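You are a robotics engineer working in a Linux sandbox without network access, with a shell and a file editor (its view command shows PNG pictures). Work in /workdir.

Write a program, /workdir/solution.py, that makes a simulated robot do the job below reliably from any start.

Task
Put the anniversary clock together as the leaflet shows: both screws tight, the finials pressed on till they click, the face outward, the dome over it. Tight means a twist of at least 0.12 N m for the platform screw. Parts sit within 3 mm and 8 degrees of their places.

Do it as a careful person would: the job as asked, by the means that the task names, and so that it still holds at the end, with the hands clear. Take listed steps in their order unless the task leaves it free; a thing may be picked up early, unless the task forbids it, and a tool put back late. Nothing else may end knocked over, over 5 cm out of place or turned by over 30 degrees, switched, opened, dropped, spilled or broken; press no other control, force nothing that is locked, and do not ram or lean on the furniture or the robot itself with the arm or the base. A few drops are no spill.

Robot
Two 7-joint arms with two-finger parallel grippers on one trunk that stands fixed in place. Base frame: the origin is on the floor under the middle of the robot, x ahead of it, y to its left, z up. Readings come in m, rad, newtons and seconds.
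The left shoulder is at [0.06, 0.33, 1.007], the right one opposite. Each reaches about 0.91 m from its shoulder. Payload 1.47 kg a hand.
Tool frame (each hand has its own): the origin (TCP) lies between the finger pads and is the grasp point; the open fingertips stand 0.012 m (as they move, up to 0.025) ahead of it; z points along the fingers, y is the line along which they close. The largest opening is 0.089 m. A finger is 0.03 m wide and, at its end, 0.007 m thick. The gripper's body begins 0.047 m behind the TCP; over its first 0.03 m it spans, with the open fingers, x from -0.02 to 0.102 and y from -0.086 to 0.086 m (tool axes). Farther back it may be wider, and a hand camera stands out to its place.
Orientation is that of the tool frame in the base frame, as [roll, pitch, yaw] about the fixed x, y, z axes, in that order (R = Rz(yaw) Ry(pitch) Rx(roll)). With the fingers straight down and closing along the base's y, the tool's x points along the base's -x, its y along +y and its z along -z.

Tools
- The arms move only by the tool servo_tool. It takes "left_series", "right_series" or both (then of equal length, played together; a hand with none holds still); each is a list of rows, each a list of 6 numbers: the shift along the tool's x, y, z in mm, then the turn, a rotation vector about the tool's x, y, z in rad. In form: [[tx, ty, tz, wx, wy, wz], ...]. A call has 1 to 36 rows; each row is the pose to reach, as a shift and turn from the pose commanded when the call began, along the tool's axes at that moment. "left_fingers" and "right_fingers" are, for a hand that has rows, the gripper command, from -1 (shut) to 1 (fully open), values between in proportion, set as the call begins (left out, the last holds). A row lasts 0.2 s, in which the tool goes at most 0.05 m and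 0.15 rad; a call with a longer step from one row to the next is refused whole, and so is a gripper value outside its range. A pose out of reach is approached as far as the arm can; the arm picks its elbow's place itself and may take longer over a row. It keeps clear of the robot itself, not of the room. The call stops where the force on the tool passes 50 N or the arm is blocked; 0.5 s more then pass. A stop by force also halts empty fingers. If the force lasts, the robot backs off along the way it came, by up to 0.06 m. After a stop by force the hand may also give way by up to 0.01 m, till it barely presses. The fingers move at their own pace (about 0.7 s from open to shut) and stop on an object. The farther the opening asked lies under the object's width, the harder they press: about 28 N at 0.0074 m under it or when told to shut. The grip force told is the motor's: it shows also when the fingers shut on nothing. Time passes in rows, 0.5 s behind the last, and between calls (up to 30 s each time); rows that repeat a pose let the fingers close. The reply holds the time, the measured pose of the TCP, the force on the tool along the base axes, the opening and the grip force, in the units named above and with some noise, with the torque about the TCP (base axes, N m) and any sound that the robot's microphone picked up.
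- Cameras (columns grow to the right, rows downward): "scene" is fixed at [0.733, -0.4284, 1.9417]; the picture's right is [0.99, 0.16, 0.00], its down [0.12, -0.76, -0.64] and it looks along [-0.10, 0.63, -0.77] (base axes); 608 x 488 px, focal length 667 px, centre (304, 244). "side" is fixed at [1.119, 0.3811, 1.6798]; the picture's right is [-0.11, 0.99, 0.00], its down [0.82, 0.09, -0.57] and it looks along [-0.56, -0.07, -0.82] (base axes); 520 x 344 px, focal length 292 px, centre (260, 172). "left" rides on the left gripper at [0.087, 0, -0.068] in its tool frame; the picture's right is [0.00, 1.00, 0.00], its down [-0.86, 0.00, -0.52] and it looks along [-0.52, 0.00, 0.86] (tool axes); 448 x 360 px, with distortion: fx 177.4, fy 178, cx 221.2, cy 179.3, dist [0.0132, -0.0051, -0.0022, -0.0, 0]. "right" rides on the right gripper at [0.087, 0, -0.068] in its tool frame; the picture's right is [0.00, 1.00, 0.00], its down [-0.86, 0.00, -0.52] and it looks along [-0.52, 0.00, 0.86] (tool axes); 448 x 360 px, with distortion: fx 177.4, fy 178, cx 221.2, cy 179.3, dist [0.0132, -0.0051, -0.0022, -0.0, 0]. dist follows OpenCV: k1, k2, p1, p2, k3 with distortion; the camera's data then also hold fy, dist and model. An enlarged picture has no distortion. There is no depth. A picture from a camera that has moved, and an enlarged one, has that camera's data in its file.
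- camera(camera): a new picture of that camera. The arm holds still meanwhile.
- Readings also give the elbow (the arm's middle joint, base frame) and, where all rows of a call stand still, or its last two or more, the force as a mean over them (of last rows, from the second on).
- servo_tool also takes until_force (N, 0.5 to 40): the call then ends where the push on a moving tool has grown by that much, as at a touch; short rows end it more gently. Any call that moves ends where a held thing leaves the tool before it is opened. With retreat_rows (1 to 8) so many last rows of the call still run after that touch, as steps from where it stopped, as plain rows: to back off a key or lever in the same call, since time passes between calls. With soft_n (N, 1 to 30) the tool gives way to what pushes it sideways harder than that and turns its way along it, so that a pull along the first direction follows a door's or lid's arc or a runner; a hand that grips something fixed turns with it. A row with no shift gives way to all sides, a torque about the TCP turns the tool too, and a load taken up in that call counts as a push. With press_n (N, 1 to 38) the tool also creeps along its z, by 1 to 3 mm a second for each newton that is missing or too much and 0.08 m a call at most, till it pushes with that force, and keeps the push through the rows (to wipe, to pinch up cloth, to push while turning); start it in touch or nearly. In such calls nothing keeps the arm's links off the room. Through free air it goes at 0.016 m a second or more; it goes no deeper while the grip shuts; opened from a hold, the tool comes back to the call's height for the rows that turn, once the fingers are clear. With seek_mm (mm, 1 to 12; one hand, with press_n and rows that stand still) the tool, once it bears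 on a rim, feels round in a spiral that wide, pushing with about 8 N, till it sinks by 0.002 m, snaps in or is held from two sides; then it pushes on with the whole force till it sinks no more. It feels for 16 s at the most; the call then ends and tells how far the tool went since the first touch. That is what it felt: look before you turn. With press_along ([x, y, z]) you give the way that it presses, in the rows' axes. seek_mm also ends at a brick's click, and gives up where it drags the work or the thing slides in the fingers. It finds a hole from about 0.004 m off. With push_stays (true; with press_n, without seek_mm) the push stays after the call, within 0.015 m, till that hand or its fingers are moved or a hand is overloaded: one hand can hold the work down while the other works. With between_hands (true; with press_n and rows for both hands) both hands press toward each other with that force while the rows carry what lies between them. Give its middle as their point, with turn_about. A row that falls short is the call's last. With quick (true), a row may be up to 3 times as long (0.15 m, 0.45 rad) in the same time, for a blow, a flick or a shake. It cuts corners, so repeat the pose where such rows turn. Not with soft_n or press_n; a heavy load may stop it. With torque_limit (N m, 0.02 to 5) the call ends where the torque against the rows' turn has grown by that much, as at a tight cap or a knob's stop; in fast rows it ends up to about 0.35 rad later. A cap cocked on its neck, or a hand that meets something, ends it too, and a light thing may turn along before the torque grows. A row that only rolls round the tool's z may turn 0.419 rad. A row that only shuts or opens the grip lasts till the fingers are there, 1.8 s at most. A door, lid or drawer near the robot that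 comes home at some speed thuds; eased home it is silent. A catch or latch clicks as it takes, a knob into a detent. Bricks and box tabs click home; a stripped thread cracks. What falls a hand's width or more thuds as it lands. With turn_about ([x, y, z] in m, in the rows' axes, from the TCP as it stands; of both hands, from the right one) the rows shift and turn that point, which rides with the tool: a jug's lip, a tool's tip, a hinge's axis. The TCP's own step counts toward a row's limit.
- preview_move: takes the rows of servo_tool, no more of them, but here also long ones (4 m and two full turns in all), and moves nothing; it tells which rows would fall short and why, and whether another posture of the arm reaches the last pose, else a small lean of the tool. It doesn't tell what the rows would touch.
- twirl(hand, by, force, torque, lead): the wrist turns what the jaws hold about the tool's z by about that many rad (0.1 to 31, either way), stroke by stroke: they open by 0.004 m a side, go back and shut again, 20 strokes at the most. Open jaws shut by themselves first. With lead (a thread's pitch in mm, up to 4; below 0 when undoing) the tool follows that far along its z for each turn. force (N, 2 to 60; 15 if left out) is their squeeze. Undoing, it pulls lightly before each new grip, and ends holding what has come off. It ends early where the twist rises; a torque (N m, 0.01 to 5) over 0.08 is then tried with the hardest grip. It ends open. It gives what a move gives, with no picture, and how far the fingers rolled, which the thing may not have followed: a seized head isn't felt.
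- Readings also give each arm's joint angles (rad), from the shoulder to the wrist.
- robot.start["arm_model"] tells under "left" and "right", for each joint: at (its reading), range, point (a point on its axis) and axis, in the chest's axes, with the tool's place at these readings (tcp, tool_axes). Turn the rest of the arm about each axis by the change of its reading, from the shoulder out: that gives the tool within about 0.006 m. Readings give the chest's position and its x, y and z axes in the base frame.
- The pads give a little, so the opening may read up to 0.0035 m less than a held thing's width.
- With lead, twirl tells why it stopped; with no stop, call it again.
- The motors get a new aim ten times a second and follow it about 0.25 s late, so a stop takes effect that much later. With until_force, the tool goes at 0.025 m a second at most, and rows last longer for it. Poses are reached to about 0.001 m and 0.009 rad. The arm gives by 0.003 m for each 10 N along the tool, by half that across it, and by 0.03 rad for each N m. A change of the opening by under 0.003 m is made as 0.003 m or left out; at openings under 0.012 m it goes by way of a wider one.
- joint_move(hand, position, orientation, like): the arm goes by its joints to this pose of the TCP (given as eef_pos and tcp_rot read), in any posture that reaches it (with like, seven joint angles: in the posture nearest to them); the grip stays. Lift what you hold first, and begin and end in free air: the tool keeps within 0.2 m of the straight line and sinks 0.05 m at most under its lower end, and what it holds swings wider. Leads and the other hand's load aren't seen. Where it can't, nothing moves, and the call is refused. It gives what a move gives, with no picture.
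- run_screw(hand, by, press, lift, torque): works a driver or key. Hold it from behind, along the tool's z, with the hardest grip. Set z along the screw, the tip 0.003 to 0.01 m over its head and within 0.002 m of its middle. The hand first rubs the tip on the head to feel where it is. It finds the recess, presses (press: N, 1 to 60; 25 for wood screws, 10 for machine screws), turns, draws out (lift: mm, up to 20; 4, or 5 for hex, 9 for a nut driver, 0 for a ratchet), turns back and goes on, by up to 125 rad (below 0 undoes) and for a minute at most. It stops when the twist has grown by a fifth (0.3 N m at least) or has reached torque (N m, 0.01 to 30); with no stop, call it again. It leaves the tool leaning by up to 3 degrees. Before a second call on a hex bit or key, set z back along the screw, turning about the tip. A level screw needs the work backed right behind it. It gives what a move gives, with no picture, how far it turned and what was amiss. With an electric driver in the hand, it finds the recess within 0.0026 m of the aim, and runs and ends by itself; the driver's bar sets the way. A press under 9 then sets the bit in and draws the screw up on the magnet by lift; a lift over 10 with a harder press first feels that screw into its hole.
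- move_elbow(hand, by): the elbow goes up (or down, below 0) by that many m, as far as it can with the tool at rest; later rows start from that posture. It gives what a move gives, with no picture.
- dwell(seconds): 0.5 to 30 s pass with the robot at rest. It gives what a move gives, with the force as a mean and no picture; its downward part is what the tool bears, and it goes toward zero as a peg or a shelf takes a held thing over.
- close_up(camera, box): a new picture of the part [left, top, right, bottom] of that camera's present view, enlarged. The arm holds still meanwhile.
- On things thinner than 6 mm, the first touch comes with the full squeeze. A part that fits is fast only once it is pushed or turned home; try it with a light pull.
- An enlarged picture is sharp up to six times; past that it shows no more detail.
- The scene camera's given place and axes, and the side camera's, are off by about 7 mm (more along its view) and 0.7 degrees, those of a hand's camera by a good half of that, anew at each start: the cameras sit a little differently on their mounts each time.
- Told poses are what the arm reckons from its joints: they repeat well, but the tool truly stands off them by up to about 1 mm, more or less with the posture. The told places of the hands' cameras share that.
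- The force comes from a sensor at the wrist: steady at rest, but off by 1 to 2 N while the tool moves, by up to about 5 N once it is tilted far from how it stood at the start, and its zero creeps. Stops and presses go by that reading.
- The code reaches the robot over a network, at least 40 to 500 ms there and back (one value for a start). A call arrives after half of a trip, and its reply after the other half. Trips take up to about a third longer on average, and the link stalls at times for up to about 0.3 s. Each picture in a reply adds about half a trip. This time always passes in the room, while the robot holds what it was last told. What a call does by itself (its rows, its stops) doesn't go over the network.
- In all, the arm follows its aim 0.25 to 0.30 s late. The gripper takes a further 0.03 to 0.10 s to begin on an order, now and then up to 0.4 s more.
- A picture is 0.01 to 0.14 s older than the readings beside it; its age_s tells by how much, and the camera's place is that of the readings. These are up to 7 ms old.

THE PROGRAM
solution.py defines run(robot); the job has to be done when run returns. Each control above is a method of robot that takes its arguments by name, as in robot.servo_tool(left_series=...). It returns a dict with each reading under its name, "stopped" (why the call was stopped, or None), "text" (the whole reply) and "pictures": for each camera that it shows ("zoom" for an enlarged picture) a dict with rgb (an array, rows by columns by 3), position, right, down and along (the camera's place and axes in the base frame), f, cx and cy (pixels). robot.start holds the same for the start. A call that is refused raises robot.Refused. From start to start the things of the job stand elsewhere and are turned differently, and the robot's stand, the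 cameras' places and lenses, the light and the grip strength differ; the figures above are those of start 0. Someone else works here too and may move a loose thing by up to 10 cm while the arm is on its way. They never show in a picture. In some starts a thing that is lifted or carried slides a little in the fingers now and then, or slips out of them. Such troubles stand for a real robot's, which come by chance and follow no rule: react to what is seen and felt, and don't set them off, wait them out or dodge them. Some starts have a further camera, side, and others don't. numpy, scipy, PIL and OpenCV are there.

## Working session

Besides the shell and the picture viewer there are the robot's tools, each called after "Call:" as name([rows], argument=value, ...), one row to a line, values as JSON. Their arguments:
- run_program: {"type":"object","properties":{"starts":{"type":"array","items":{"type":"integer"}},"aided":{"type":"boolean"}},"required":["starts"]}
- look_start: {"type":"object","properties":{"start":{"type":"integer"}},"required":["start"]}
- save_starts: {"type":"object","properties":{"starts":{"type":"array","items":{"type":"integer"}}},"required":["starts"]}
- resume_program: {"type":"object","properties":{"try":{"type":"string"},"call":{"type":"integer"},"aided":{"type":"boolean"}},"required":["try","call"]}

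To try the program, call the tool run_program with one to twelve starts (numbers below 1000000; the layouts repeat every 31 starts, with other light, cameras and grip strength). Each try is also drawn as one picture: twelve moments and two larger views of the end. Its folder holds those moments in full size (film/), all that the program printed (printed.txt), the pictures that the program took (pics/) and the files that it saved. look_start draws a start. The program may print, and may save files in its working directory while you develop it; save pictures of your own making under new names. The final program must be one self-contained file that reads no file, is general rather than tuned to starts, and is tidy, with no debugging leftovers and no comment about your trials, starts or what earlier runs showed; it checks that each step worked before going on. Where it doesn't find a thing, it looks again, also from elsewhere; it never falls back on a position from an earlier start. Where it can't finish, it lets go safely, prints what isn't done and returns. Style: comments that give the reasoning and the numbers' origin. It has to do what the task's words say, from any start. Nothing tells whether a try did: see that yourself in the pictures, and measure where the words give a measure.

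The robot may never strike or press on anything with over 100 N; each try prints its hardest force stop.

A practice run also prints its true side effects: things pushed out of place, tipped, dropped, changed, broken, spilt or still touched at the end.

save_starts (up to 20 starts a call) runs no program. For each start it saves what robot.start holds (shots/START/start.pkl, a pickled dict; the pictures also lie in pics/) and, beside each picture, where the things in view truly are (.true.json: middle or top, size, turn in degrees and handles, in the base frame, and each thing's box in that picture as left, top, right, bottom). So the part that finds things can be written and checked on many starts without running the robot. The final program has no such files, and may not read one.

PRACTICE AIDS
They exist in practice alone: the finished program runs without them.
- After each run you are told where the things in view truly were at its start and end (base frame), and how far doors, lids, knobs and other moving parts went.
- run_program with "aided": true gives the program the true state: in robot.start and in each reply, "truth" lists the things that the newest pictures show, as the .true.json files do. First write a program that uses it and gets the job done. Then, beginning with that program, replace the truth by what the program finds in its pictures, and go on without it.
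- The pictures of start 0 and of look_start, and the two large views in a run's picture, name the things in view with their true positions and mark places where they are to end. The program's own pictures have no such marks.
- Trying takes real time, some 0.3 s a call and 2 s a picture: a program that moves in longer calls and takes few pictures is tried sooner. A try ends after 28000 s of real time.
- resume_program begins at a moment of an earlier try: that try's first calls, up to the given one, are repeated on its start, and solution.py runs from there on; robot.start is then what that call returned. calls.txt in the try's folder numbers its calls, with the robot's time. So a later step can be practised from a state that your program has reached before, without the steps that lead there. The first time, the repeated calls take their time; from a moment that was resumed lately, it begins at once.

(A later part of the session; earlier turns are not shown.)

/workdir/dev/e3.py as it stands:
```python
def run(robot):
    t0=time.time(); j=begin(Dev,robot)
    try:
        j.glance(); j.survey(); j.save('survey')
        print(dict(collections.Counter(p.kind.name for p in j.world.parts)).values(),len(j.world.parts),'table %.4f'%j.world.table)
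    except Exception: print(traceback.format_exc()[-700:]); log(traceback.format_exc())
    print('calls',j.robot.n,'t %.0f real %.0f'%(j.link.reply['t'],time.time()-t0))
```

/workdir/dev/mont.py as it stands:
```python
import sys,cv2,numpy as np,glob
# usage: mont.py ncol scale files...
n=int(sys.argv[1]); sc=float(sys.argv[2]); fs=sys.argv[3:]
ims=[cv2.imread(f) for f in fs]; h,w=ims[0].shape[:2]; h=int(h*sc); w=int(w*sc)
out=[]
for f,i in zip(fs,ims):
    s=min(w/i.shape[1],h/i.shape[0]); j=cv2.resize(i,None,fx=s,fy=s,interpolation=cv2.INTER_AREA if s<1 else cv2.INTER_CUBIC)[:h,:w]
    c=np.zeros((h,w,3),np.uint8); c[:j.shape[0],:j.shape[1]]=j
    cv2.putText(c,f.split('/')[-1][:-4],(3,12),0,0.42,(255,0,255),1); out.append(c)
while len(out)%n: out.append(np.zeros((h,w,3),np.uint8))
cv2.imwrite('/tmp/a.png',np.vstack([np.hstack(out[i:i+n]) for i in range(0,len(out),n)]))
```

Call:
run_program(starts=[0,1,2,5,6,8,9,11,12,13,15,16])

```text
start 0: the program ran to its end; ended at 81 s after 63 calls; force stops 0; side effects: none; picture: runs/038_start0/film.png
truly, at the start (base frame, m): clock base middle [0.452, 0.395, 0.788], turned -159.0 degrees; pendulum middle [0.405, 0.609, 0.779], turned -142.0 degrees; pendulum weight middle [0.136, 0.75, 0.748], turned -90.0 degrees; pendulum weight middle [0.159, 0.628, 0.756], turned 125.0 degrees; pendulum weight middle [0.317, 0.529, 0.756], turned 62.0 degrees; pendulum weight middle [0.244, 0.596, 0.756], turned 95.0 degrees; pillar middle [0.205, 0.719, 0.781], turned -42.0 degrees; pillar middle [0.25, 0.679, 0.781], turned -42.0 degrees; platform middle [0.398, 0.774, 0.752], turned -13.0 degrees; clock movement middle [0.753, 0.24, 0.769], turned 140.0 degrees; clock face middle [0.398, 0.688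, 0.776], turned -42.0 degrees; clear dome middle [0.877, 0.322, 0.843], turned 105.0 degrees; platform screw middle [0.802, 0.119, 0.744], turned 11.0 degrees; finial middle [0.759, 0.169, 0.754], turned -30.0 degrees; finial middle [0.714, 0.206, 0.754], turned 15.0 degrees; pendulum board middle [0.286, 0.674, 0.751], turned -42.0 degrees
truly, at the end (base frame, m): clock base middle [0.452, 0.395, 0.788], turned -159.0 degrees; pendulum middle [0.405, 0.609, 0.779], turned -142.0 degrees; pendulum weight middle [0.136, 0.75, 0.748], turned -90.0 degrees; pendulum weight middle [0.159, 0.628, 0.756], turned 125.0 degrees; pendulum weight middle [0.317, 0.529, 0.756], turned 62.0 degrees; pendulum weight middle [0.244, 0.596, 0.756], turned 95.0 degrees; pillar middle [0.205, 0.719, 0.781], turned -42.0 degrees; pillar middle [0.25, 0.679, 0.781], turned -42.0 degrees; platform middle [0.398, 0.774, 0.752], turned -13.0 degrees; clock movement middle [0.753, 0.24, 0.769], turned 140.0 degrees; clock face middle [0.398, 0.688, 0.776], turned -42.0 degrees; clear dome middle [0.877, 0.322, 0.843], turned 105.0 degrees; platform screw middle [0.802, 0.119, 0.744], turned 11.0 degrees; finial middle [0.759, 0.169, 0.754], turned -30.0 degrees; finial middle [0.714, 0.206, 0.754], turned 15.0 degrees; stubby screwdriver middle [0.618, 0.247, 0.764], turned -51.0 degrees
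dict_values([1, 1, 1, 1, 1, 1, 4, 2, 3, 3, 1]) 19 table 0.7400
calls 63 t 81 real 205

start 1: the program ran to its end; ended at 87 s after 65 calls; force stops 0; side effects: none; picture: runs/038_start1/film.png
truly, at the start (base frame, m): clock base middle [0.605, 0.03, 0.788], turned 75.0 degrees; pendulum middle [0.699, 0.225, 0.771], turned -103.0 degrees; pendulum weight middle [0.554, 0.402, 0.756], turned 38.0 degrees; pendulum weight middle [0.556, 0.458, 0.756], turned -72.0 degrees; pendulum weight middle [0.644, 0.371, 0.756], turned -66.0 degrees; pendulum weight middle [0.685, 0.451, 0.756], turned -96.0 degrees; pillar middle [0.66, 0.48, 0.781], turned -90.0 degrees; pillar middle [0.66, 0.42, 0.781], turned -90.0 degrees; platform middle [0.751, 0.485, 0.762], turned -68.0 degrees; clock movement middle [0.659, -0.34, 0.769], turned 31.0 degrees; clock face middle [0.765, 0.315, 0.776], turned -90.0 degrees; clear dome middle [0.721, -0.163, 0.845], turned -113.0 degrees; platform screw middle [0.58, -0.229, 0.752], turned 109.0 degrees; platform screw middle [0.539, -0.291, 0.744], turned 162.0 degrees; finial middle [0.8, -0.317, 0.754], turned -61.0 degrees; finial middle [0.868, -0.168, 0.746], turned 114.0 degrees
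truly, at the end (base frame, m): clock base middle [0.605, 0.03, 0.788], turned 75.0 degrees; pendulum middle [0.699, 0.225, 0.771], turned -103.0 degrees; pendulum weight middle [0.554, 0.402, 0.756], turned 38.0 degrees; pendulum weight middle [0.556, 0.458, 0.756], turned -72.0 degrees; pendulum weight middle [0.644, 0.371, 0.756], turned -66.0 degrees; pendulum weight middle [0.685, 0.451, 0.756], turned -96.0 degrees; pillar middle [0.66, 0.48, 0.781], turned -90.0 degrees; pillar middle [0.66, 0.42, 0.781], turned -90.0 degrees; platform middle [0.751, 0.485, 0.762], turned -68.0 degrees; clock movement middle [0.659, -0.34, 0.769], turned 31.0 degrees; clock face middle [0.765, 0.315, 0.776], turned -90.0 degrees; clear dome middle [0.721, -0.163, 0.845], turned -113.0 degrees; platform screw middle [0.58, -0.229, 0.752], turned 109.0 degrees; platform screw middle [0.539, -0.291, 0.744], turned 162.0 degrees; finial middle [0.8, -0.317, 0.754], turned -61.0 degrees; finial middle [0.868, -0.168, 0.746], turned 114.0 degrees
dict_values([1, 1, 1, 1, 1, 1, 2, 4, 2, 2, 1]) 17 table 0.7402
calls 65 t 86 real 199

start 2: the program ran to its end; ended at 87 s after 65 calls; force stops 0; side effects: none; picture: runs/038_start2/film.png
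truly, at the start (base frame, m): clock base middle [0.605, 0.125, 0.788], turned -167.0 degrees; pendulum middle [0.798, 0.242, 0.771], turned 49.0 degrees; pendulum weight middle [0.608, 0.402, 0.756], turned 30.0 degrees; pendulum weight middle [0.548, 0.302, 0.756], turned 14.0 degrees; pendulum weight middle [0.671, 0.522, 0.756], turned -28.0 degrees; pendulum weight middle [0.56, 0.435, 0.756], turned -85.0 degrees; pillar middle [0.681, 0.485, 0.781], turned -104.0 degrees; pillar middle [0.667, 0.427, 0.781], turned -104.0 degrees; platform middle [0.768, 0.385, 0.764], turned -160.0 degrees; clock movement middle [0.646, -0.249, 0.769], turned -172.0 degrees; clock face middle [0.744, 0.3, 0.776], turned -104.0 degrees; clear dome middle [0.786, -0.238, 0.845], turned -4.0 degrees; platform screw middle [0.689, -0.109, 0.752], turned 61.0 degrees; platform screw middle [0.579, -0.091, 0.744], turned 170.0 degrees; finial middle [0.664, -0.326, 0.754], turned 1.0 degrees; finial middle [0.596, -0.222, 0.754], turned 2.0 degrees
truly, at the end (base frame, m): clock base middle [0.605, 0.125, 0.788], turned -167.0 degrees; pendulum middle [0.798, 0.242, 0.771], turned 49.0 degrees; pendulum weight middle [0.608, 0.402, 0.756], turned 30.0 degrees; pendulum weight middle [0.548, 0.302, 0.756], turned 14.0 degrees; pendulum weight middle [0.671, 0.522, 0.756], turned -28.0 degrees; pendulum weight middle [0.56, 0.435, 0.756], turned -85.0 degrees; pillar middle [0.681, 0.485, 0.781], turned -104.0 degrees; pillar middle [0.667, 0.427, 0.781], turned -104.0 degrees; platform middle [0.768, 0.385, 0.764], turned -160.0 degrees; clock movement middle [0.646, -0.249, 0.769], turned -172.0 degrees; clock face middle [0.744, 0.3, 0.776], turned -104.0 degrees; clear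 dome middle [0.786, -0.238, 0.845], turned -4.0 degrees; platform screw middle [0.689, -0.109, 0.752], turned 61.0 degrees; platform screw middle [0.579, -0.091, 0.744], turned 170.0 degrees; finial middle [0.664, -0.326, 0.754], turned 1.0 degrees; finial middle [0.596, -0.222, 0.754], turned 2.0 degrees
dict_values([1, 1, 1, 1, 1, 1, 2, 4, 3, 2, 1]) 18 table 0.7394
calls 65 t 87 real 202

start 5: the program ran to its end; ended at 83 s after 65 calls; force stops 0; side effects: none; picture: runs/038_start5/film.png
truly, at the start (base frame, m): clock base middle [0.642, 0.078, 0.788], turned -54.0 degrees; pendulum middle [0.793, 0.23, 0.771], turned 54.0 degrees; pendulum weight middle [0.627, 0.522, 0.756], turned 162.0 degrees; pendulum weight middle [0.554, 0.24, 0.748], turned -17.0 degrees; pendulum weight middle [0.558, 0.522, 0.756], turned 21.0 degrees; pendulum weight middle [0.58, 0.37, 0.756], turned -42.0 degrees; pillar middle [0.647, 0.493, 0.781], turned -88.0 degrees; pillar middle [0.649, 0.433, 0.781], turned -88.0 degrees; platform middle [0.818, 0.452, 0.752], turned -133.0 degrees; clock movement middle [0.807, -0.34, 0.769], turned 92.0 degrees; clock face middle [0.757, 0.331, 0.776], turned -88.0 degrees; clear dome middle [0.725, -0.185, 0.845], turned -90.0 degrees; platform screw middle [0.542, -0.329, 0.744], turned -109.0 degrees; platform screw middle [0.632, -0.152, 0.752], turned 31.0 degrees; finial middle [0.584, -0.34, 0.754], turned 155.0 degrees; finial middle [0.748, -0.285, 0.754], turned 73.0 degrees
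truly, at the end (base frame, m): clock base middle [0.642, 0.078, 0.788], turned -54.0 degrees; pendulum middle [0.793, 0.23, 0.771], turned 54.0 degrees; pendulum weight middle [0.627, 0.522, 0.756], turned 162.0 degrees; pendulum weight middle [0.554, 0.24, 0.748], turned -17.0 degrees; pendulum weight middle [0.558, 0.522, 0.756], turned 21.0 degrees; pendulum weight middle [0.58, 0.37, 0.756], turned -42.0 degrees; pillar middle [0.647, 0.493, 0.781], turned -88.0 degrees; pillar middle [0.649, 0.433, 0.781], turned -88.0 degrees; platform middle [0.818, 0.452, 0.752], turned -133.0 degrees; clock movement middle [0.807, -0.34, 0.769], turned 92.0 degrees; clock face middle [0.757, 0.331, 0.776], turned -88.0 degrees; clear dome middle [0.725, -0.185, 0.845], turned -90.0 degrees; platform screw middle [0.542, -0.329, 0.744], turned -109.0 degrees; platform screw middle [0.632, -0.152, 0.752], turned 31.0 degrees; finial middle [0.584, -0.34, 0.754], turned 155.0 degrees; finial middle [0.748, -0.285, 0.754], turned 73.0 degrees
dict_values([1, 1, 1, 1, 1, 1, 4, 2, 2, 2, 1]) 17 table 0.7399
calls 65 t 82 real 151

start 6: the program ran to its end; ended at 106 s after 65 calls; force stops 0; side effects: none; picture: runs/038_start6/film.png
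truly, at the start (base frame, m): clock base middle [0.684, 0.076, 0.788], turned 23.0 degrees; pendulum middle [0.767, 0.231, 0.771], turned 121.0 degrees; pendulum weight middle [0.621, 0.262, 0.756], turned -170.0 degrees; pendulum weight middle [0.54, 0.244, 0.748], turned -131.0 degrees; pendulum weight middle [0.595, 0.463, 0.756], turned -9.0 degrees; pendulum weight middle [0.763, 0.497, 0.756], turned -59.0 degrees; pillar middle [0.66, 0.48, 0.781], turned -90.0 degrees; pillar middle [0.66, 0.42, 0.781], turned -90.0 degrees; platform middle [0.703, 0.458, 0.754], turned 94.0 degrees; clock movement middle [0.832, -0.286, 0.766], turned -160.0 degrees; clock face middle [0.765, 0.315, 0.776], turned -90.0 degrees; clear dome middle [0.725, -0.185, 0.845], turned -90.0 degrees; platform screw middle [0.572, -0.366, 0.744], turned -24.0 degrees; finial middle [0.681, -0.268, 0.754], turned -24.0 degrees; finial middle [0.827, -0.185, 0.746], turned -68.0 degrees; stubby screwdriver middle [0.59, -0.16, 0.764], turned -90.0 degrees
truly, at the end (base frame, m): clock base middle [0.684, 0.076, 0.788], turned 23.0 degrees; pendulum middle [0.767, 0.231, 0.771], turned 121.0 degrees; pendulum weight middle [0.621, 0.262, 0.756], turned -170.0 degrees; pendulum weight middle [0.54, 0.244, 0.748], turned -131.0 degrees; pendulum weight middle [0.595, 0.463, 0.756], turned -9.0 degrees; pendulum weight middle [0.763, 0.497, 0.756], turned -59.0 degrees; pillar middle [0.66, 0.48, 0.781], turned -90.0 degrees; pillar middle [0.66, 0.42, 0.781], turned -90.0 degrees; platform middle [0.703, 0.458, 0.754], turned 94.0 degrees; clock movement middle [0.832, -0.286, 0.766], turned -160.0 degrees; clock face middle [0.765, 0.315, 0.776], turned -90.0 degrees; clear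 dome middle [0.725, -0.185, 0.845], turned -90.0 degrees; platform screw middle [0.665, -0.095, 0.752], turned 175.0 degrees; platform screw middle [0.572, -0.366, 0.744], turned -24.0 degrees; finial middle [0.681, -0.268, 0.754], turned -24.0 degrees; finial middle [0.827, -0.185, 0.746], turned -68.0 degrees
dict_values([1, 1, 1, 1, 1, 1, 4, 2, 2, 2, 1]) 17 table 0.7396
calls 65 t 106 real 228

start 8: the program ran to its end; ended at 102 s after 62 calls; force stops 0; side effects: none; picture: runs/038_start8/film.png
truly, at the start (base frame, m): clock base middle [0.643, 0.107, 0.788], turned 91.0 degrees; pendulum middle [0.68, 0.305, 0.78], turned -90.0 degrees; pendulum weight middle [0.602, 0.271, 0.756], turned 6.0 degrees; pendulum weight middle [0.551, 0.319, 0.756], turned -127.0 degrees; pendulum weight middle [0.542, 0.241, 0.748], turned 78.0 degrees; pendulum weight middle [0.632, 0.365, 0.756], turned 1.0 degrees; pillar middle [0.66, 0.48, 0.781], turned -90.0 degrees; pillar middle [0.66, 0.42, 0.781], turned -90.0 degrees; platform middle [0.72, 0.47, 0.754], turned -113.0 degrees; clock movement middle [0.806, -0.31, 0.769], turned 94.0 degrees; clock face middle [0.765, 0.315, 0.776], turned -90.0 degrees; clear dome middle [0.725, -0.185, 0.845], turned -90.0 degrees; platform screw middle [0.718, -0.371, 0.744], turned 60.0 degrees; platform screw middle [0.565, -0.368, 0.744], turned 152.0 degrees; finial middle [0.599, -0.245, 0.754], turned 13.0 degrees; finial middle [0.739, -0.274, 0.754], turned 32.0 degrees
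truly, at the end (base frame, m): clock base middle [0.643, 0.107, 0.788], turned 91.0 degrees; pendulum middle [0.68, 0.305, 0.78], turned -90.0 degrees; pendulum weight middle [0.602, 0.271, 0.756], turned 6.0 degrees; pendulum weight middle [0.551, 0.319, 0.756], turned -127.0 degrees; pendulum weight middle [0.542, 0.241, 0.748], turned 78.0 degrees; pendulum weight middle [0.632, 0.365, 0.756], turned 1.0 degrees; pillar middle [0.66, 0.48, 0.781], turned -90.0 degrees; pillar middle [0.66, 0.42, 0.781], turned -90.0 degrees; platform middle [0.72, 0.47, 0.754], turned -113.0 degrees; clock movement middle [0.806, -0.31, 0.769], turned 94.0 degrees; clock face middle [0.765, 0.315, 0.776], turned -90.0 degrees; clear dome middle [0.725, -0.185, 0.845], turned -90.0 degrees; platform screw middle [0.718, -0.371, 0.744], turned 60.0 degrees; platform screw middle [0.565, -0.368, 0.744], turned 152.0 degrees; finial middle [0.599, -0.245, 0.754], turned 13.0 degrees; finial middle [0.739, -0.274, 0.754], turned 32.0 degrees
solution.py", line 1471, in look
    self.travel(arm, self.vantage(arm, point, radius, earlier, **wishes), opening=None if arm.held else FULL_OPENING)
    ~~~~~~~~~~~^^^^^^^^^^^^^^^^^^^^^^^^^^^^^^^^^^^^^^^^^^^^^^^^^^^^^^^^^^^^^^^^^^^^^^^^^^^^^^^^^^^^^^^^^^^^^^^^^^^^^^
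  File "solution.py", line 1398, in travel
    self.move(arm, *route(arm, self.room(arm), arm.pose, goal, widest), *then, opening=opening)
    ~~~~~~~~~^^^^^^^^^^^^^^^^^^^^^^^^^^^^^^^^^^^^^^^^^^^^^^^^^^^^^^^^^^^^^^^^^^^^^^^^^^^^^^^^^^
  File "solution.py", line 1378, in move
    raise Trouble(f"the {arm.name} arm stopped: {why}")
<run_path>.Trouble: the left arm stopped: left hand out of reach, approached as far as the arm can

calls 62 t 102 real 224

start 9: the program ran to its end; ended at 106 s after 65 calls; force stops 0; side effects: none; picture: runs/038_start9/film.png
truly, at the start (base frame, m): clock base middle [0.647, 0.076, 0.788], turned -40.0 degrees; pendulum middle [0.686, 0.234, 0.77], turned -99.0 degrees; pendulum weight middle [0.62, 0.236, 0.748], turned -15.0 degrees; pendulum weight middle [0.541, 0.292, 0.751], turned -159.0 degrees; pendulum weight middle [0.582, 0.536, 0.748], turned 73.0 degrees; pendulum weight middle [0.624, 0.506, 0.756], turned -86.0 degrees; pillar middle [0.66, 0.48, 0.781], turned -90.0 degrees; pillar middle [0.66, 0.42, 0.781], turned -90.0 degrees; platform middle [0.775, 0.489, 0.754], turned 139.0 degrees; clock movement middle [0.699, -0.27, 0.769], turned -174.0 degrees; clock face middle [0.765, 0.315, 0.776], turned -90.0 degrees; clear dome middle [0.754, -0.167, 0.845], turned -176.0 degrees; platform screw middle [0.593, -0.372, 0.744], turned -176.0 degrees; platform screw middle [0.745, -0.365, 0.744], turned -125.0 degrees; finial middle [0.857, -0.23, 0.746], turned -157.0 degrees; finial middle [0.605, -0.293, 0.754], turned 106.0 degrees
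truly, at the end (base frame, m): clock base middle [0.647, 0.076, 0.788], turned -40.0 degrees; pendulum middle [0.686, 0.234, 0.77], turned -99.0 degrees; pendulum weight middle [0.62, 0.236, 0.748], turned -15.0 degrees; pendulum weight middle [0.541, 0.292, 0.751], turned -159.0 degrees; pendulum weight middle [0.582, 0.536, 0.748], turned 73.0 degrees; pendulum weight middle [0.624, 0.506, 0.756], turned -86.0 degrees; pillar middle [0.66, 0.48, 0.781], turned -90.0 degrees; pillar middle [0.66, 0.42, 0.781], turned -90.0 degrees; platform middle [0.775, 0.489, 0.754], turned 139.0 degrees; clock movement middle [0.699, -0.27, 0.769], turned -174.0 degrees; clock face middle [0.765, 0.315, 0.776], turned -90.0 degrees; clear dome middle [0.754, -0.167, 0.845], turned -176.0 degrees; platform screw middle [0.593, -0.372, 0.744], turned -176.0 degrees; platform screw middle [0.745, -0.365, 0.744], turned -125.0 degrees; finial middle [0.857, -0.23, 0.746], turned -157.0 degrees; finial middle [0.605, -0.293, 0.754], turned 106.0 degrees
dict_values([1, 1, 1, 1, 1, 1, 4, 2, 2, 2, 1]) 17 table 0.7402
calls 65 t 105 real 223

start 11: the program ran to its end; ended at 99 s after 65 calls; force stops 0; side effects: none; picture: runs/038_start11/film.png
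truly, at the start (base frame, m): clock base middle [0.606, 0.07, 0.788], turned 94.0 degrees; pendulum middle [0.798, 0.236, 0.771], turned -156.0 degrees; pendulum weight middle [0.628, 0.282, 0.756], turned -51.0 degrees; pendulum weight middle [0.54, 0.283, 0.748], turned 158.0 degrees; pendulum weight middle [0.636, 0.468, 0.756], turned -80.0 degrees; pendulum weight middle [0.624, 0.233, 0.748], turned -6.0 degrees; pillar middle [0.667, 0.474, 0.781], turned -91.0 degrees; pillar middle [0.666, 0.414, 0.781], turned -91.0 degrees; platform middle [0.81, 0.416, 0.758], turned 38.0 degrees; clock movement middle [0.658, -0.287, 0.769], turned -85.0 degrees; clock face middle [0.77, 0.307, 0.776], turned -91.0 degrees; clear dome middle [0.73, -0.159, 0.845], turned -85.0 degrees; platform screw middle [0.545, -0.268, 0.744], turned 153.0 degrees; finial middle [0.605, -0.287, 0.754], turned -17.0 degrees; finial middle [0.76, -0.284, 0.754], turned 81.0 degrees; stubby screwdriver middle [0.593, -0.147, 0.764], turned -85.0 degrees
truly, at the end (base frame, m): clock base middle [0.606, 0.07, 0.788], turned 94.0 degrees; pendulum middle [0.798, 0.236, 0.771], turned -156.0 degrees; pendulum weight middle [0.628, 0.282, 0.756], turned -51.0 degrees; pendulum weight middle [0.54, 0.283, 0.748], turned 158.0 degrees; pendulum weight middle [0.636, 0.468, 0.756], turned -80.0 degrees; pendulum weight middle [0.624, 0.233, 0.748], turned -6.0 degrees; pillar middle [0.667, 0.474, 0.781], turned -91.0 degrees; pillar middle [0.666, 0.414, 0.781], turned -91.0 degrees; platform middle [0.81, 0.416, 0.758], turned 38.0 degrees; clock movement middle [0.658, -0.287, 0.769], turned -85.0 degrees; clock face middle [0.77, 0.307, 0.776], turned -91.0 degrees; clear dome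 middle [0.73, -0.159, 0.845], turned -85.0 degrees; platform screw middle [0.545, -0.268, 0.744], turned 153.0 degrees; finial middle [0.605, -0.287, 0.754], turned -17.0 degrees; finial middle [0.76, -0.284, 0.754], turned 81.0 degrees; stubby screwdriver middle [0.593, -0.147, 0.764], turned -85.0 degrees
dict_values([1, 1, 1, 1, 1, 1, 4, 2, 2, 2, 1]) 17 table 0.7397
calls 65 t 98 real 222

start 12: the program ran to its end; ended at 93 s after 65 calls; force stops 0; side effects: none; picture: runs/038_start12/film.png
truly, at the start (base frame, m): clock base middle [0.656, 0.072, 0.788], turned 108.0 degrees; pendulum middle [0.666, 0.274, 0.779], turned 1.0 degrees; pendulum weight middle [0.563, 0.277, 0.756], turned 69.0 degrees; pendulum weight middle [0.687, 0.539, 0.748], turned 51.0 degrees; pendulum weight middle [0.537, 0.497, 0.748], turned -53.0 degrees; pendulum weight middle [0.65, 0.363, 0.756], turned 74.0 degrees; pillar middle [0.66, 0.48, 0.781], turned -90.0 degrees; pillar middle [0.66, 0.42, 0.781], turned -90.0 degrees; platform middle [0.813, 0.461, 0.757], turned -160.0 degrees; clock movement middle [0.67, -0.308, 0.769], turned 163.0 degrees; clock face middle [0.765, 0.315, 0.776], turned -90.0 degrees; clear dome middle [0.772, -0.165, 0.845], turned -166.0 degrees; platform screw middle [0.568, -0.073, 0.744], turned -169.0 degrees; platform screw middle [0.667, -0.076, 0.744], turned -32.0 degrees; finial middle [0.671, -0.24, 0.754], turned 60.0 degrees; finial middle [0.74, -0.3, 0.754], turned -100.0 degrees
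truly, at the end (base frame, m): clock base middle [0.656, 0.072, 0.788], turned 108.0 degrees; pendulum middle [0.666, 0.274, 0.779], turned 1.0 degrees; pendulum weight middle [0.563, 0.277, 0.756], turned 69.0 degrees; pendulum weight middle [0.687, 0.539, 0.748], turned 51.0 degrees; pendulum weight middle [0.537, 0.497, 0.748], turned -53.0 degrees; pendulum weight middle [0.65, 0.363, 0.756], turned 74.0 degrees; pillar middle [0.66, 0.48, 0.781], turned -90.0 degrees; pillar middle [0.66, 0.42, 0.781], turned -90.0 degrees; platform middle [0.813, 0.461, 0.757], turned -160.0 degrees; clock movement middle [0.67, -0.308, 0.769], turned 163.0 degrees; clock face middle [0.765, 0.315, 0.776], turned -90.0 degrees; clear dome middle [0.772, -0.165, 0.845], turned -166.0 degrees; platform screw middle [0.568, -0.073, 0.744], turned -169.0 degrees; platform screw middle [0.667, -0.076, 0.744], turned -32.0 degrees; finial middle [0.671, -0.24, 0.754], turned 60.0 degrees; finial middle [0.74, -0.3, 0.754], turned -100.0 degrees
dict_values([1, 1, 1, 1, 1, 1, 4, 2, 2, 2, 1]) 17 table 0.7402
calls 65 t 92 real 179

start 13: the program ran to its end; ended at 83 s after 63 calls; force stops 0; side effects: none; picture: runs/038_start13/film.png
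truly, at the start (base frame, m): clock base middle [0.414, 0.444, 0.788], turned -156.0 degrees; pendulum middle [0.384, 0.628, 0.779], turned 60.0 degrees; pendulum weight middle [0.304, 0.533, 0.756], turned 74.0 degrees; pendulum weight middle [0.148, 0.634, 0.756], turned 116.0 degrees; pendulum weight middle [0.256, 0.617, 0.756], turned -25.0 degrees; pendulum weight middle [0.176, 0.683, 0.756], turned 171.0 degrees; pillar middle [0.198, 0.725, 0.781], turned -45.0 degrees; pillar middle [0.241, 0.683, 0.781], turned -45.0 degrees; platform middle [0.4, 0.728, 0.754], turned -48.0 degrees; clock movement middle [0.74, 0.167, 0.769], turned -45.0 degrees; clock face middle [0.389, 0.683, 0.776], turned -45.0 degrees; clear dome middle [0.748, 0.345, 0.845], turned -18.0 degrees; finial middle [0.872, 0.309, 0.746], turned -120.0 degrees; finial middle [0.692, 0.195, 0.754], turned 26.0 degrees; pendulum board middle [0.276, 0.676, 0.751], turned -45.0 degrees; stubby screwdriver middle [0.601, 0.233, 0.764], turned -45.0 degrees
truly, at the end (base frame, m): clock base middle [0.414, 0.444, 0.788], turned -156.0 degrees; pendulum middle [0.384, 0.628, 0.779], turned 60.0 degrees; pendulum weight middle [0.304, 0.533, 0.756], turned 74.0 degrees; pendulum weight middle [0.148, 0.634, 0.756], turned 116.0 degrees; pendulum weight middle [0.256, 0.617, 0.756], turned -25.0 degrees; pendulum weight middle [0.176, 0.683, 0.756], turned 171.0 degrees; pillar middle [0.198, 0.725, 0.781], turned -45.0 degrees; pillar middle [0.241, 0.683, 0.781], turned -45.0 degrees; platform middle [0.4, 0.728, 0.754], turned -48.0 degrees; clock movement middle [0.74, 0.167, 0.769], turned -45.0 degrees; clock face middle [0.389, 0.683, 0.776], turned -45.0 degrees; clear dome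 middle [0.748, 0.345, 0.845], turned -18.0 degrees; finial middle [0.872, 0.309, 0.746], turned -120.0 degrees; finial middle [0.692, 0.195, 0.754], turned 26.0 degrees; stubby screwdriver middle [0.601, 0.233, 0.764], turned -45.0 degrees; pendulum board middle [0.276, 0.676, 0.751], turned -45.0 degrees
dict_values([1, 1, 2, 2, 1, 1, 3, 4, 2, 2, 1]) 20 table 0.7400
calls 63 t 83 real 182

start 15: the program ran to its end; ended at 95 s after 65 calls; force stops 0; side effects: none; picture: runs/038_start15/film.png
truly, at the start (base frame, m): clock base middle [0.628, 0.097, 0.788], turned 85.0 degrees; pendulum middle [0.786, 0.23, 0.771], turned 23.0 degrees; pendulum weight middle [0.545, 0.33, 0.756], turned 96.0 degrees; pendulum weight middle [0.615, 0.29, 0.756], turned -121.0 degrees; pendulum weight middle [0.626, 0.531, 0.756], turned -88.0 degrees; pendulum weight middle [0.592, 0.527, 0.756], turned 20.0 degrees; pillar middle [0.65, 0.49, 0.781], turned -90.0 degrees; pillar middle [0.649, 0.43, 0.781], turned -90.0 degrees; platform middle [0.745, 0.408, 0.764], turned 13.0 degrees; clock movement middle [0.659, -0.318, 0.769], turned -176.0 degrees; clock face middle [0.754, 0.324, 0.776], turned -90.0 degrees; clear dome middle [0.881, -0.329, 0.841], turned 12.0 degrees; platform screw middle [0.536, -0.293, 0.744], turned -120.0 degrees; finial middle [0.685, -0.268, 0.754], turned -24.0 degrees; finial middle [0.711, -0.138, 0.754], turned -89.0 degrees; stubby screwdriver middle [0.621, -0.139, 0.764], turned -92.0 degrees
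truly, at the end (base frame, m): clock base middle [0.628, 0.097, 0.788], turned 85.0 degrees; pendulum middle [0.786, 0.23, 0.771], turned 23.0 degrees; pendulum weight middle [0.545, 0.33, 0.756], turned 96.0 degrees; pendulum weight middle [0.615, 0.29, 0.756], turned -121.0 degrees; pendulum weight middle [0.626, 0.531, 0.756], turned -88.0 degrees; pendulum weight middle [0.592, 0.527, 0.756], turned 20.0 degrees; pillar middle [0.65, 0.49, 0.781], turned -90.0 degrees; pillar middle [0.649, 0.43, 0.781], turned -90.0 degrees; platform middle [0.745, 0.408, 0.764], turned 13.0 degrees; clock movement middle [0.659, -0.318, 0.769], turned -176.0 degrees; clock face middle [0.754, 0.324, 0.776], turned -90.0 degrees; clear dome middle [0.881, -0.329, 0.841], turned 12.0 degrees; platform screw middle [0.536, -0.293, 0.744], turned -120.0 degrees; finial middle [0.685, -0.268, 0.754], turned -24.0 degrees; finial middle [0.711, -0.138, 0.754], turned -89.0 degrees; stubby screwdriver middle [0.621, -0.139, 0.764], turned -92.0 degrees
dict_values([1, 1, 1, 1, 1, 1, 4, 2, 2, 2, 1]) 17 table 0.7401
calls 65 t 95 real 199

start 16: the program ran to its end; ended at 80 s after 65 calls; force stops 0; side effects: none; picture: runs/038_start16/film.png
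truly, at the start (base frame, m): clock base middle [0.671, 0.071, 0.788], turned -78.0 degrees; pendulum middle [0.787, 0.226, 0.771], turned -6.0 degrees; pendulum weight middle [0.605, 0.337, 0.756], turned 169.0 degrees; pendulum weight middle [0.648, 0.352, 0.756], turned -119.0 degrees; pendulum weight middle [0.574, 0.275, 0.756], turned -172.0 degrees; pendulum weight middle [0.615, 0.434, 0.756], turned 61.0 degrees; pillar middle [0.66, 0.48, 0.781], turned -90.0 degrees; pillar middle [0.66, 0.42, 0.781], turned -90.0 degrees; platform middle [0.781, 0.407, 0.763], turned -169.0 degrees; clock movement middle [0.771, -0.299, 0.769], turned -12.0 degrees; clock face middle [0.765, 0.315, 0.776], turned -90.0 degrees; clear dome middle [0.725, -0.185, 0.845], turned -90.0 degrees; platform screw middle [0.572, -0.362, 0.744], turned 34.0 degrees; finial middle [0.847, -0.218, 0.746], turned 89.0 degrees; finial middle [0.641, -0.253, 0.754], turned 38.0 degrees; stubby screwdriver middle [0.59, -0.16, 0.764], turned -90.0 degrees
truly, at the end (base frame, m): clock base middle [0.671, 0.071, 0.788], turned -78.0 degrees; pendulum middle [0.787, 0.226, 0.771], turned -6.0 degrees; pendulum weight middle [0.605, 0.337, 0.756], turned 169.0 degrees; pendulum weight middle [0.648, 0.352, 0.756], turned -119.0 degrees; pendulum weight middle [0.574, 0.275, 0.756], turned -172.0 degrees; pendulum weight middle [0.615, 0.434, 0.756], turned 61.0 degrees; pillar middle [0.66, 0.48, 0.781], turned -90.0 degrees; pillar middle [0.66, 0.42, 0.781], turned -90.0 degrees; platform middle [0.781, 0.407, 0.763], turned -169.0 degrees; clock movement middle [0.771, -0.299, 0.769], turned -12.0 degrees; clock face middle [0.765, 0.315, 0.776], turned -90.0 degrees; clear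 dome middle [0.725, -0.185, 0.845], turned -90.0 degrees; platform screw middle [0.648, -0.095, 0.752], turned -94.0 degrees; platform screw middle [0.572, -0.362, 0.744], turned 34.0 degrees; finial middle [0.847, -0.218, 0.746], turned 89.0 degrees; finial middle [0.641, -0.253, 0.754], turned 38.0 degrees
dict_values([1, 1, 1, 1, 1, 1, 2, 2, 4, 1, 1]) 16 table 0.7399
calls 65 t 79 real 141
```

```bash
cd /workdir; for s in 0 2 13 16; do echo == $s; tr -d '\n' < runs/038_start$s/log.txt | sed 's/  */ /g; s/\. / /g; s/\.\]/]/g'; echo; done; ls runs/038_start8; tail -5 runs/038_start8/calls.txt | cut -c1-600
```

```text
== 0
#57 t=43 survey table 0.7398 base [452 395 789] t0 dome [878 322 842] t5 movement [754 240 769] t0 platform [397 775 751] t8 screwdriver [618 246 761] t82 pendulum [404 609 779] t1 weight [135 750 748] t89 weight [158 628 756] t0 finial [759 169 753] t90 pillar [250 679 781] t1 pillar [205 719 782] t1 weight [244 596 757] t1 weight [316 528 756] t1 finial [714 206 753] t91 screw [993 444 744] t46 screw [802 119 744] t180 screw [557 291 749] t44 pillar [226 467 750] t79 face [400 687 780] t2
== 2
#58 t=49 survey table 0.7402 base [605 125 788] t0 dome [ 786 -238 845] t0 movement [ 646 -249 770] t2 screwdriver [ 624 -127 762] t84 platform [768 386 765] t5 pendulum [798 242 771] t1 finial [ 596 -222 754] t91 finial [ 664 -326 754] t90 weight [548 303 756] t2 weight [672 523 764] t1 weight [560 436 757] t91 pillar [667 427 781] t1 weight [609 402 756] t1 pillar [681 485 781] t1 screw [578 -91 740] t45 screw [ 689 -109 750] t45 face [744 300 777] t1 pillar [489 273 748] t92
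== 13
#57 t=46 survey table 0.7403 base [413 445 787] t0 dome [747 346 845] t0 movement [740 168 768] t1 screwdriver [600 234 760] t82 platform [399 728 755] t3 pendulum [383 628 779] t0 finial [871 309 745] t91 finial [691 195 753] t91 weight [148 634 756] t1 pillar [241 683 781] t0 pillar [198 725 782] t1 weight [175 683 756] t1 weight [303 532 756] t1 weight [256 617 756] t1 screw [623 272 749] t45 screw [574 302 749] t45 finial [214 483 750] t90 movement [ 59 606 755] t95 screwdriver [801 600 751] t94 face [390 683 775] t3
== 16
#59 t=50 survey table 0.7398 base [672 72 788] t0 dome [ 726 -184 844] t0 movement [ 772 -298 769] t3 screwdriver [ 590 -159 759] t80 platform [781 408 763] t16 pendulum [787 227 772] t2 finial [ 641 -252 753] t90 finial [ 848 -217 745] t90 pillar [660 481 781] t0 pillar [660 421 781] t1 weight [574 276 757] t2 weight [605 338 757] t2 weight [615 435 757] t1 weight [648 353 757] t3 screw [ 573 -358 745] t46 face [767 319 770] t4
calls.txt
film
film.png
log.txt
n0058_pan0.jpg
n0058_pan0.pkl
n0058_pan1.jpg
n0058_pan1.pkl
n0058_pan2.jpg
n0058_pan2.pkl
n0058_pan3.jpg
n0058_pan3.pkl
n0058_pan4.jpg
n0058_pan4.pkl
n0058_pan5.jpg
n0058_pan5.pkl
pics
printed.txt
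solution.py
58 66.5 s close_up
59 94.5 s servo_tool
60 98.8 s servo_tool
61 99.1 s close_up
62 101.8 s servo_tool
```

```bash
cd /workdir && python dev/mont.py 2 0.62 runs/038_start13/n*_pan[0-5].jpg
```

```text
(no output)
```

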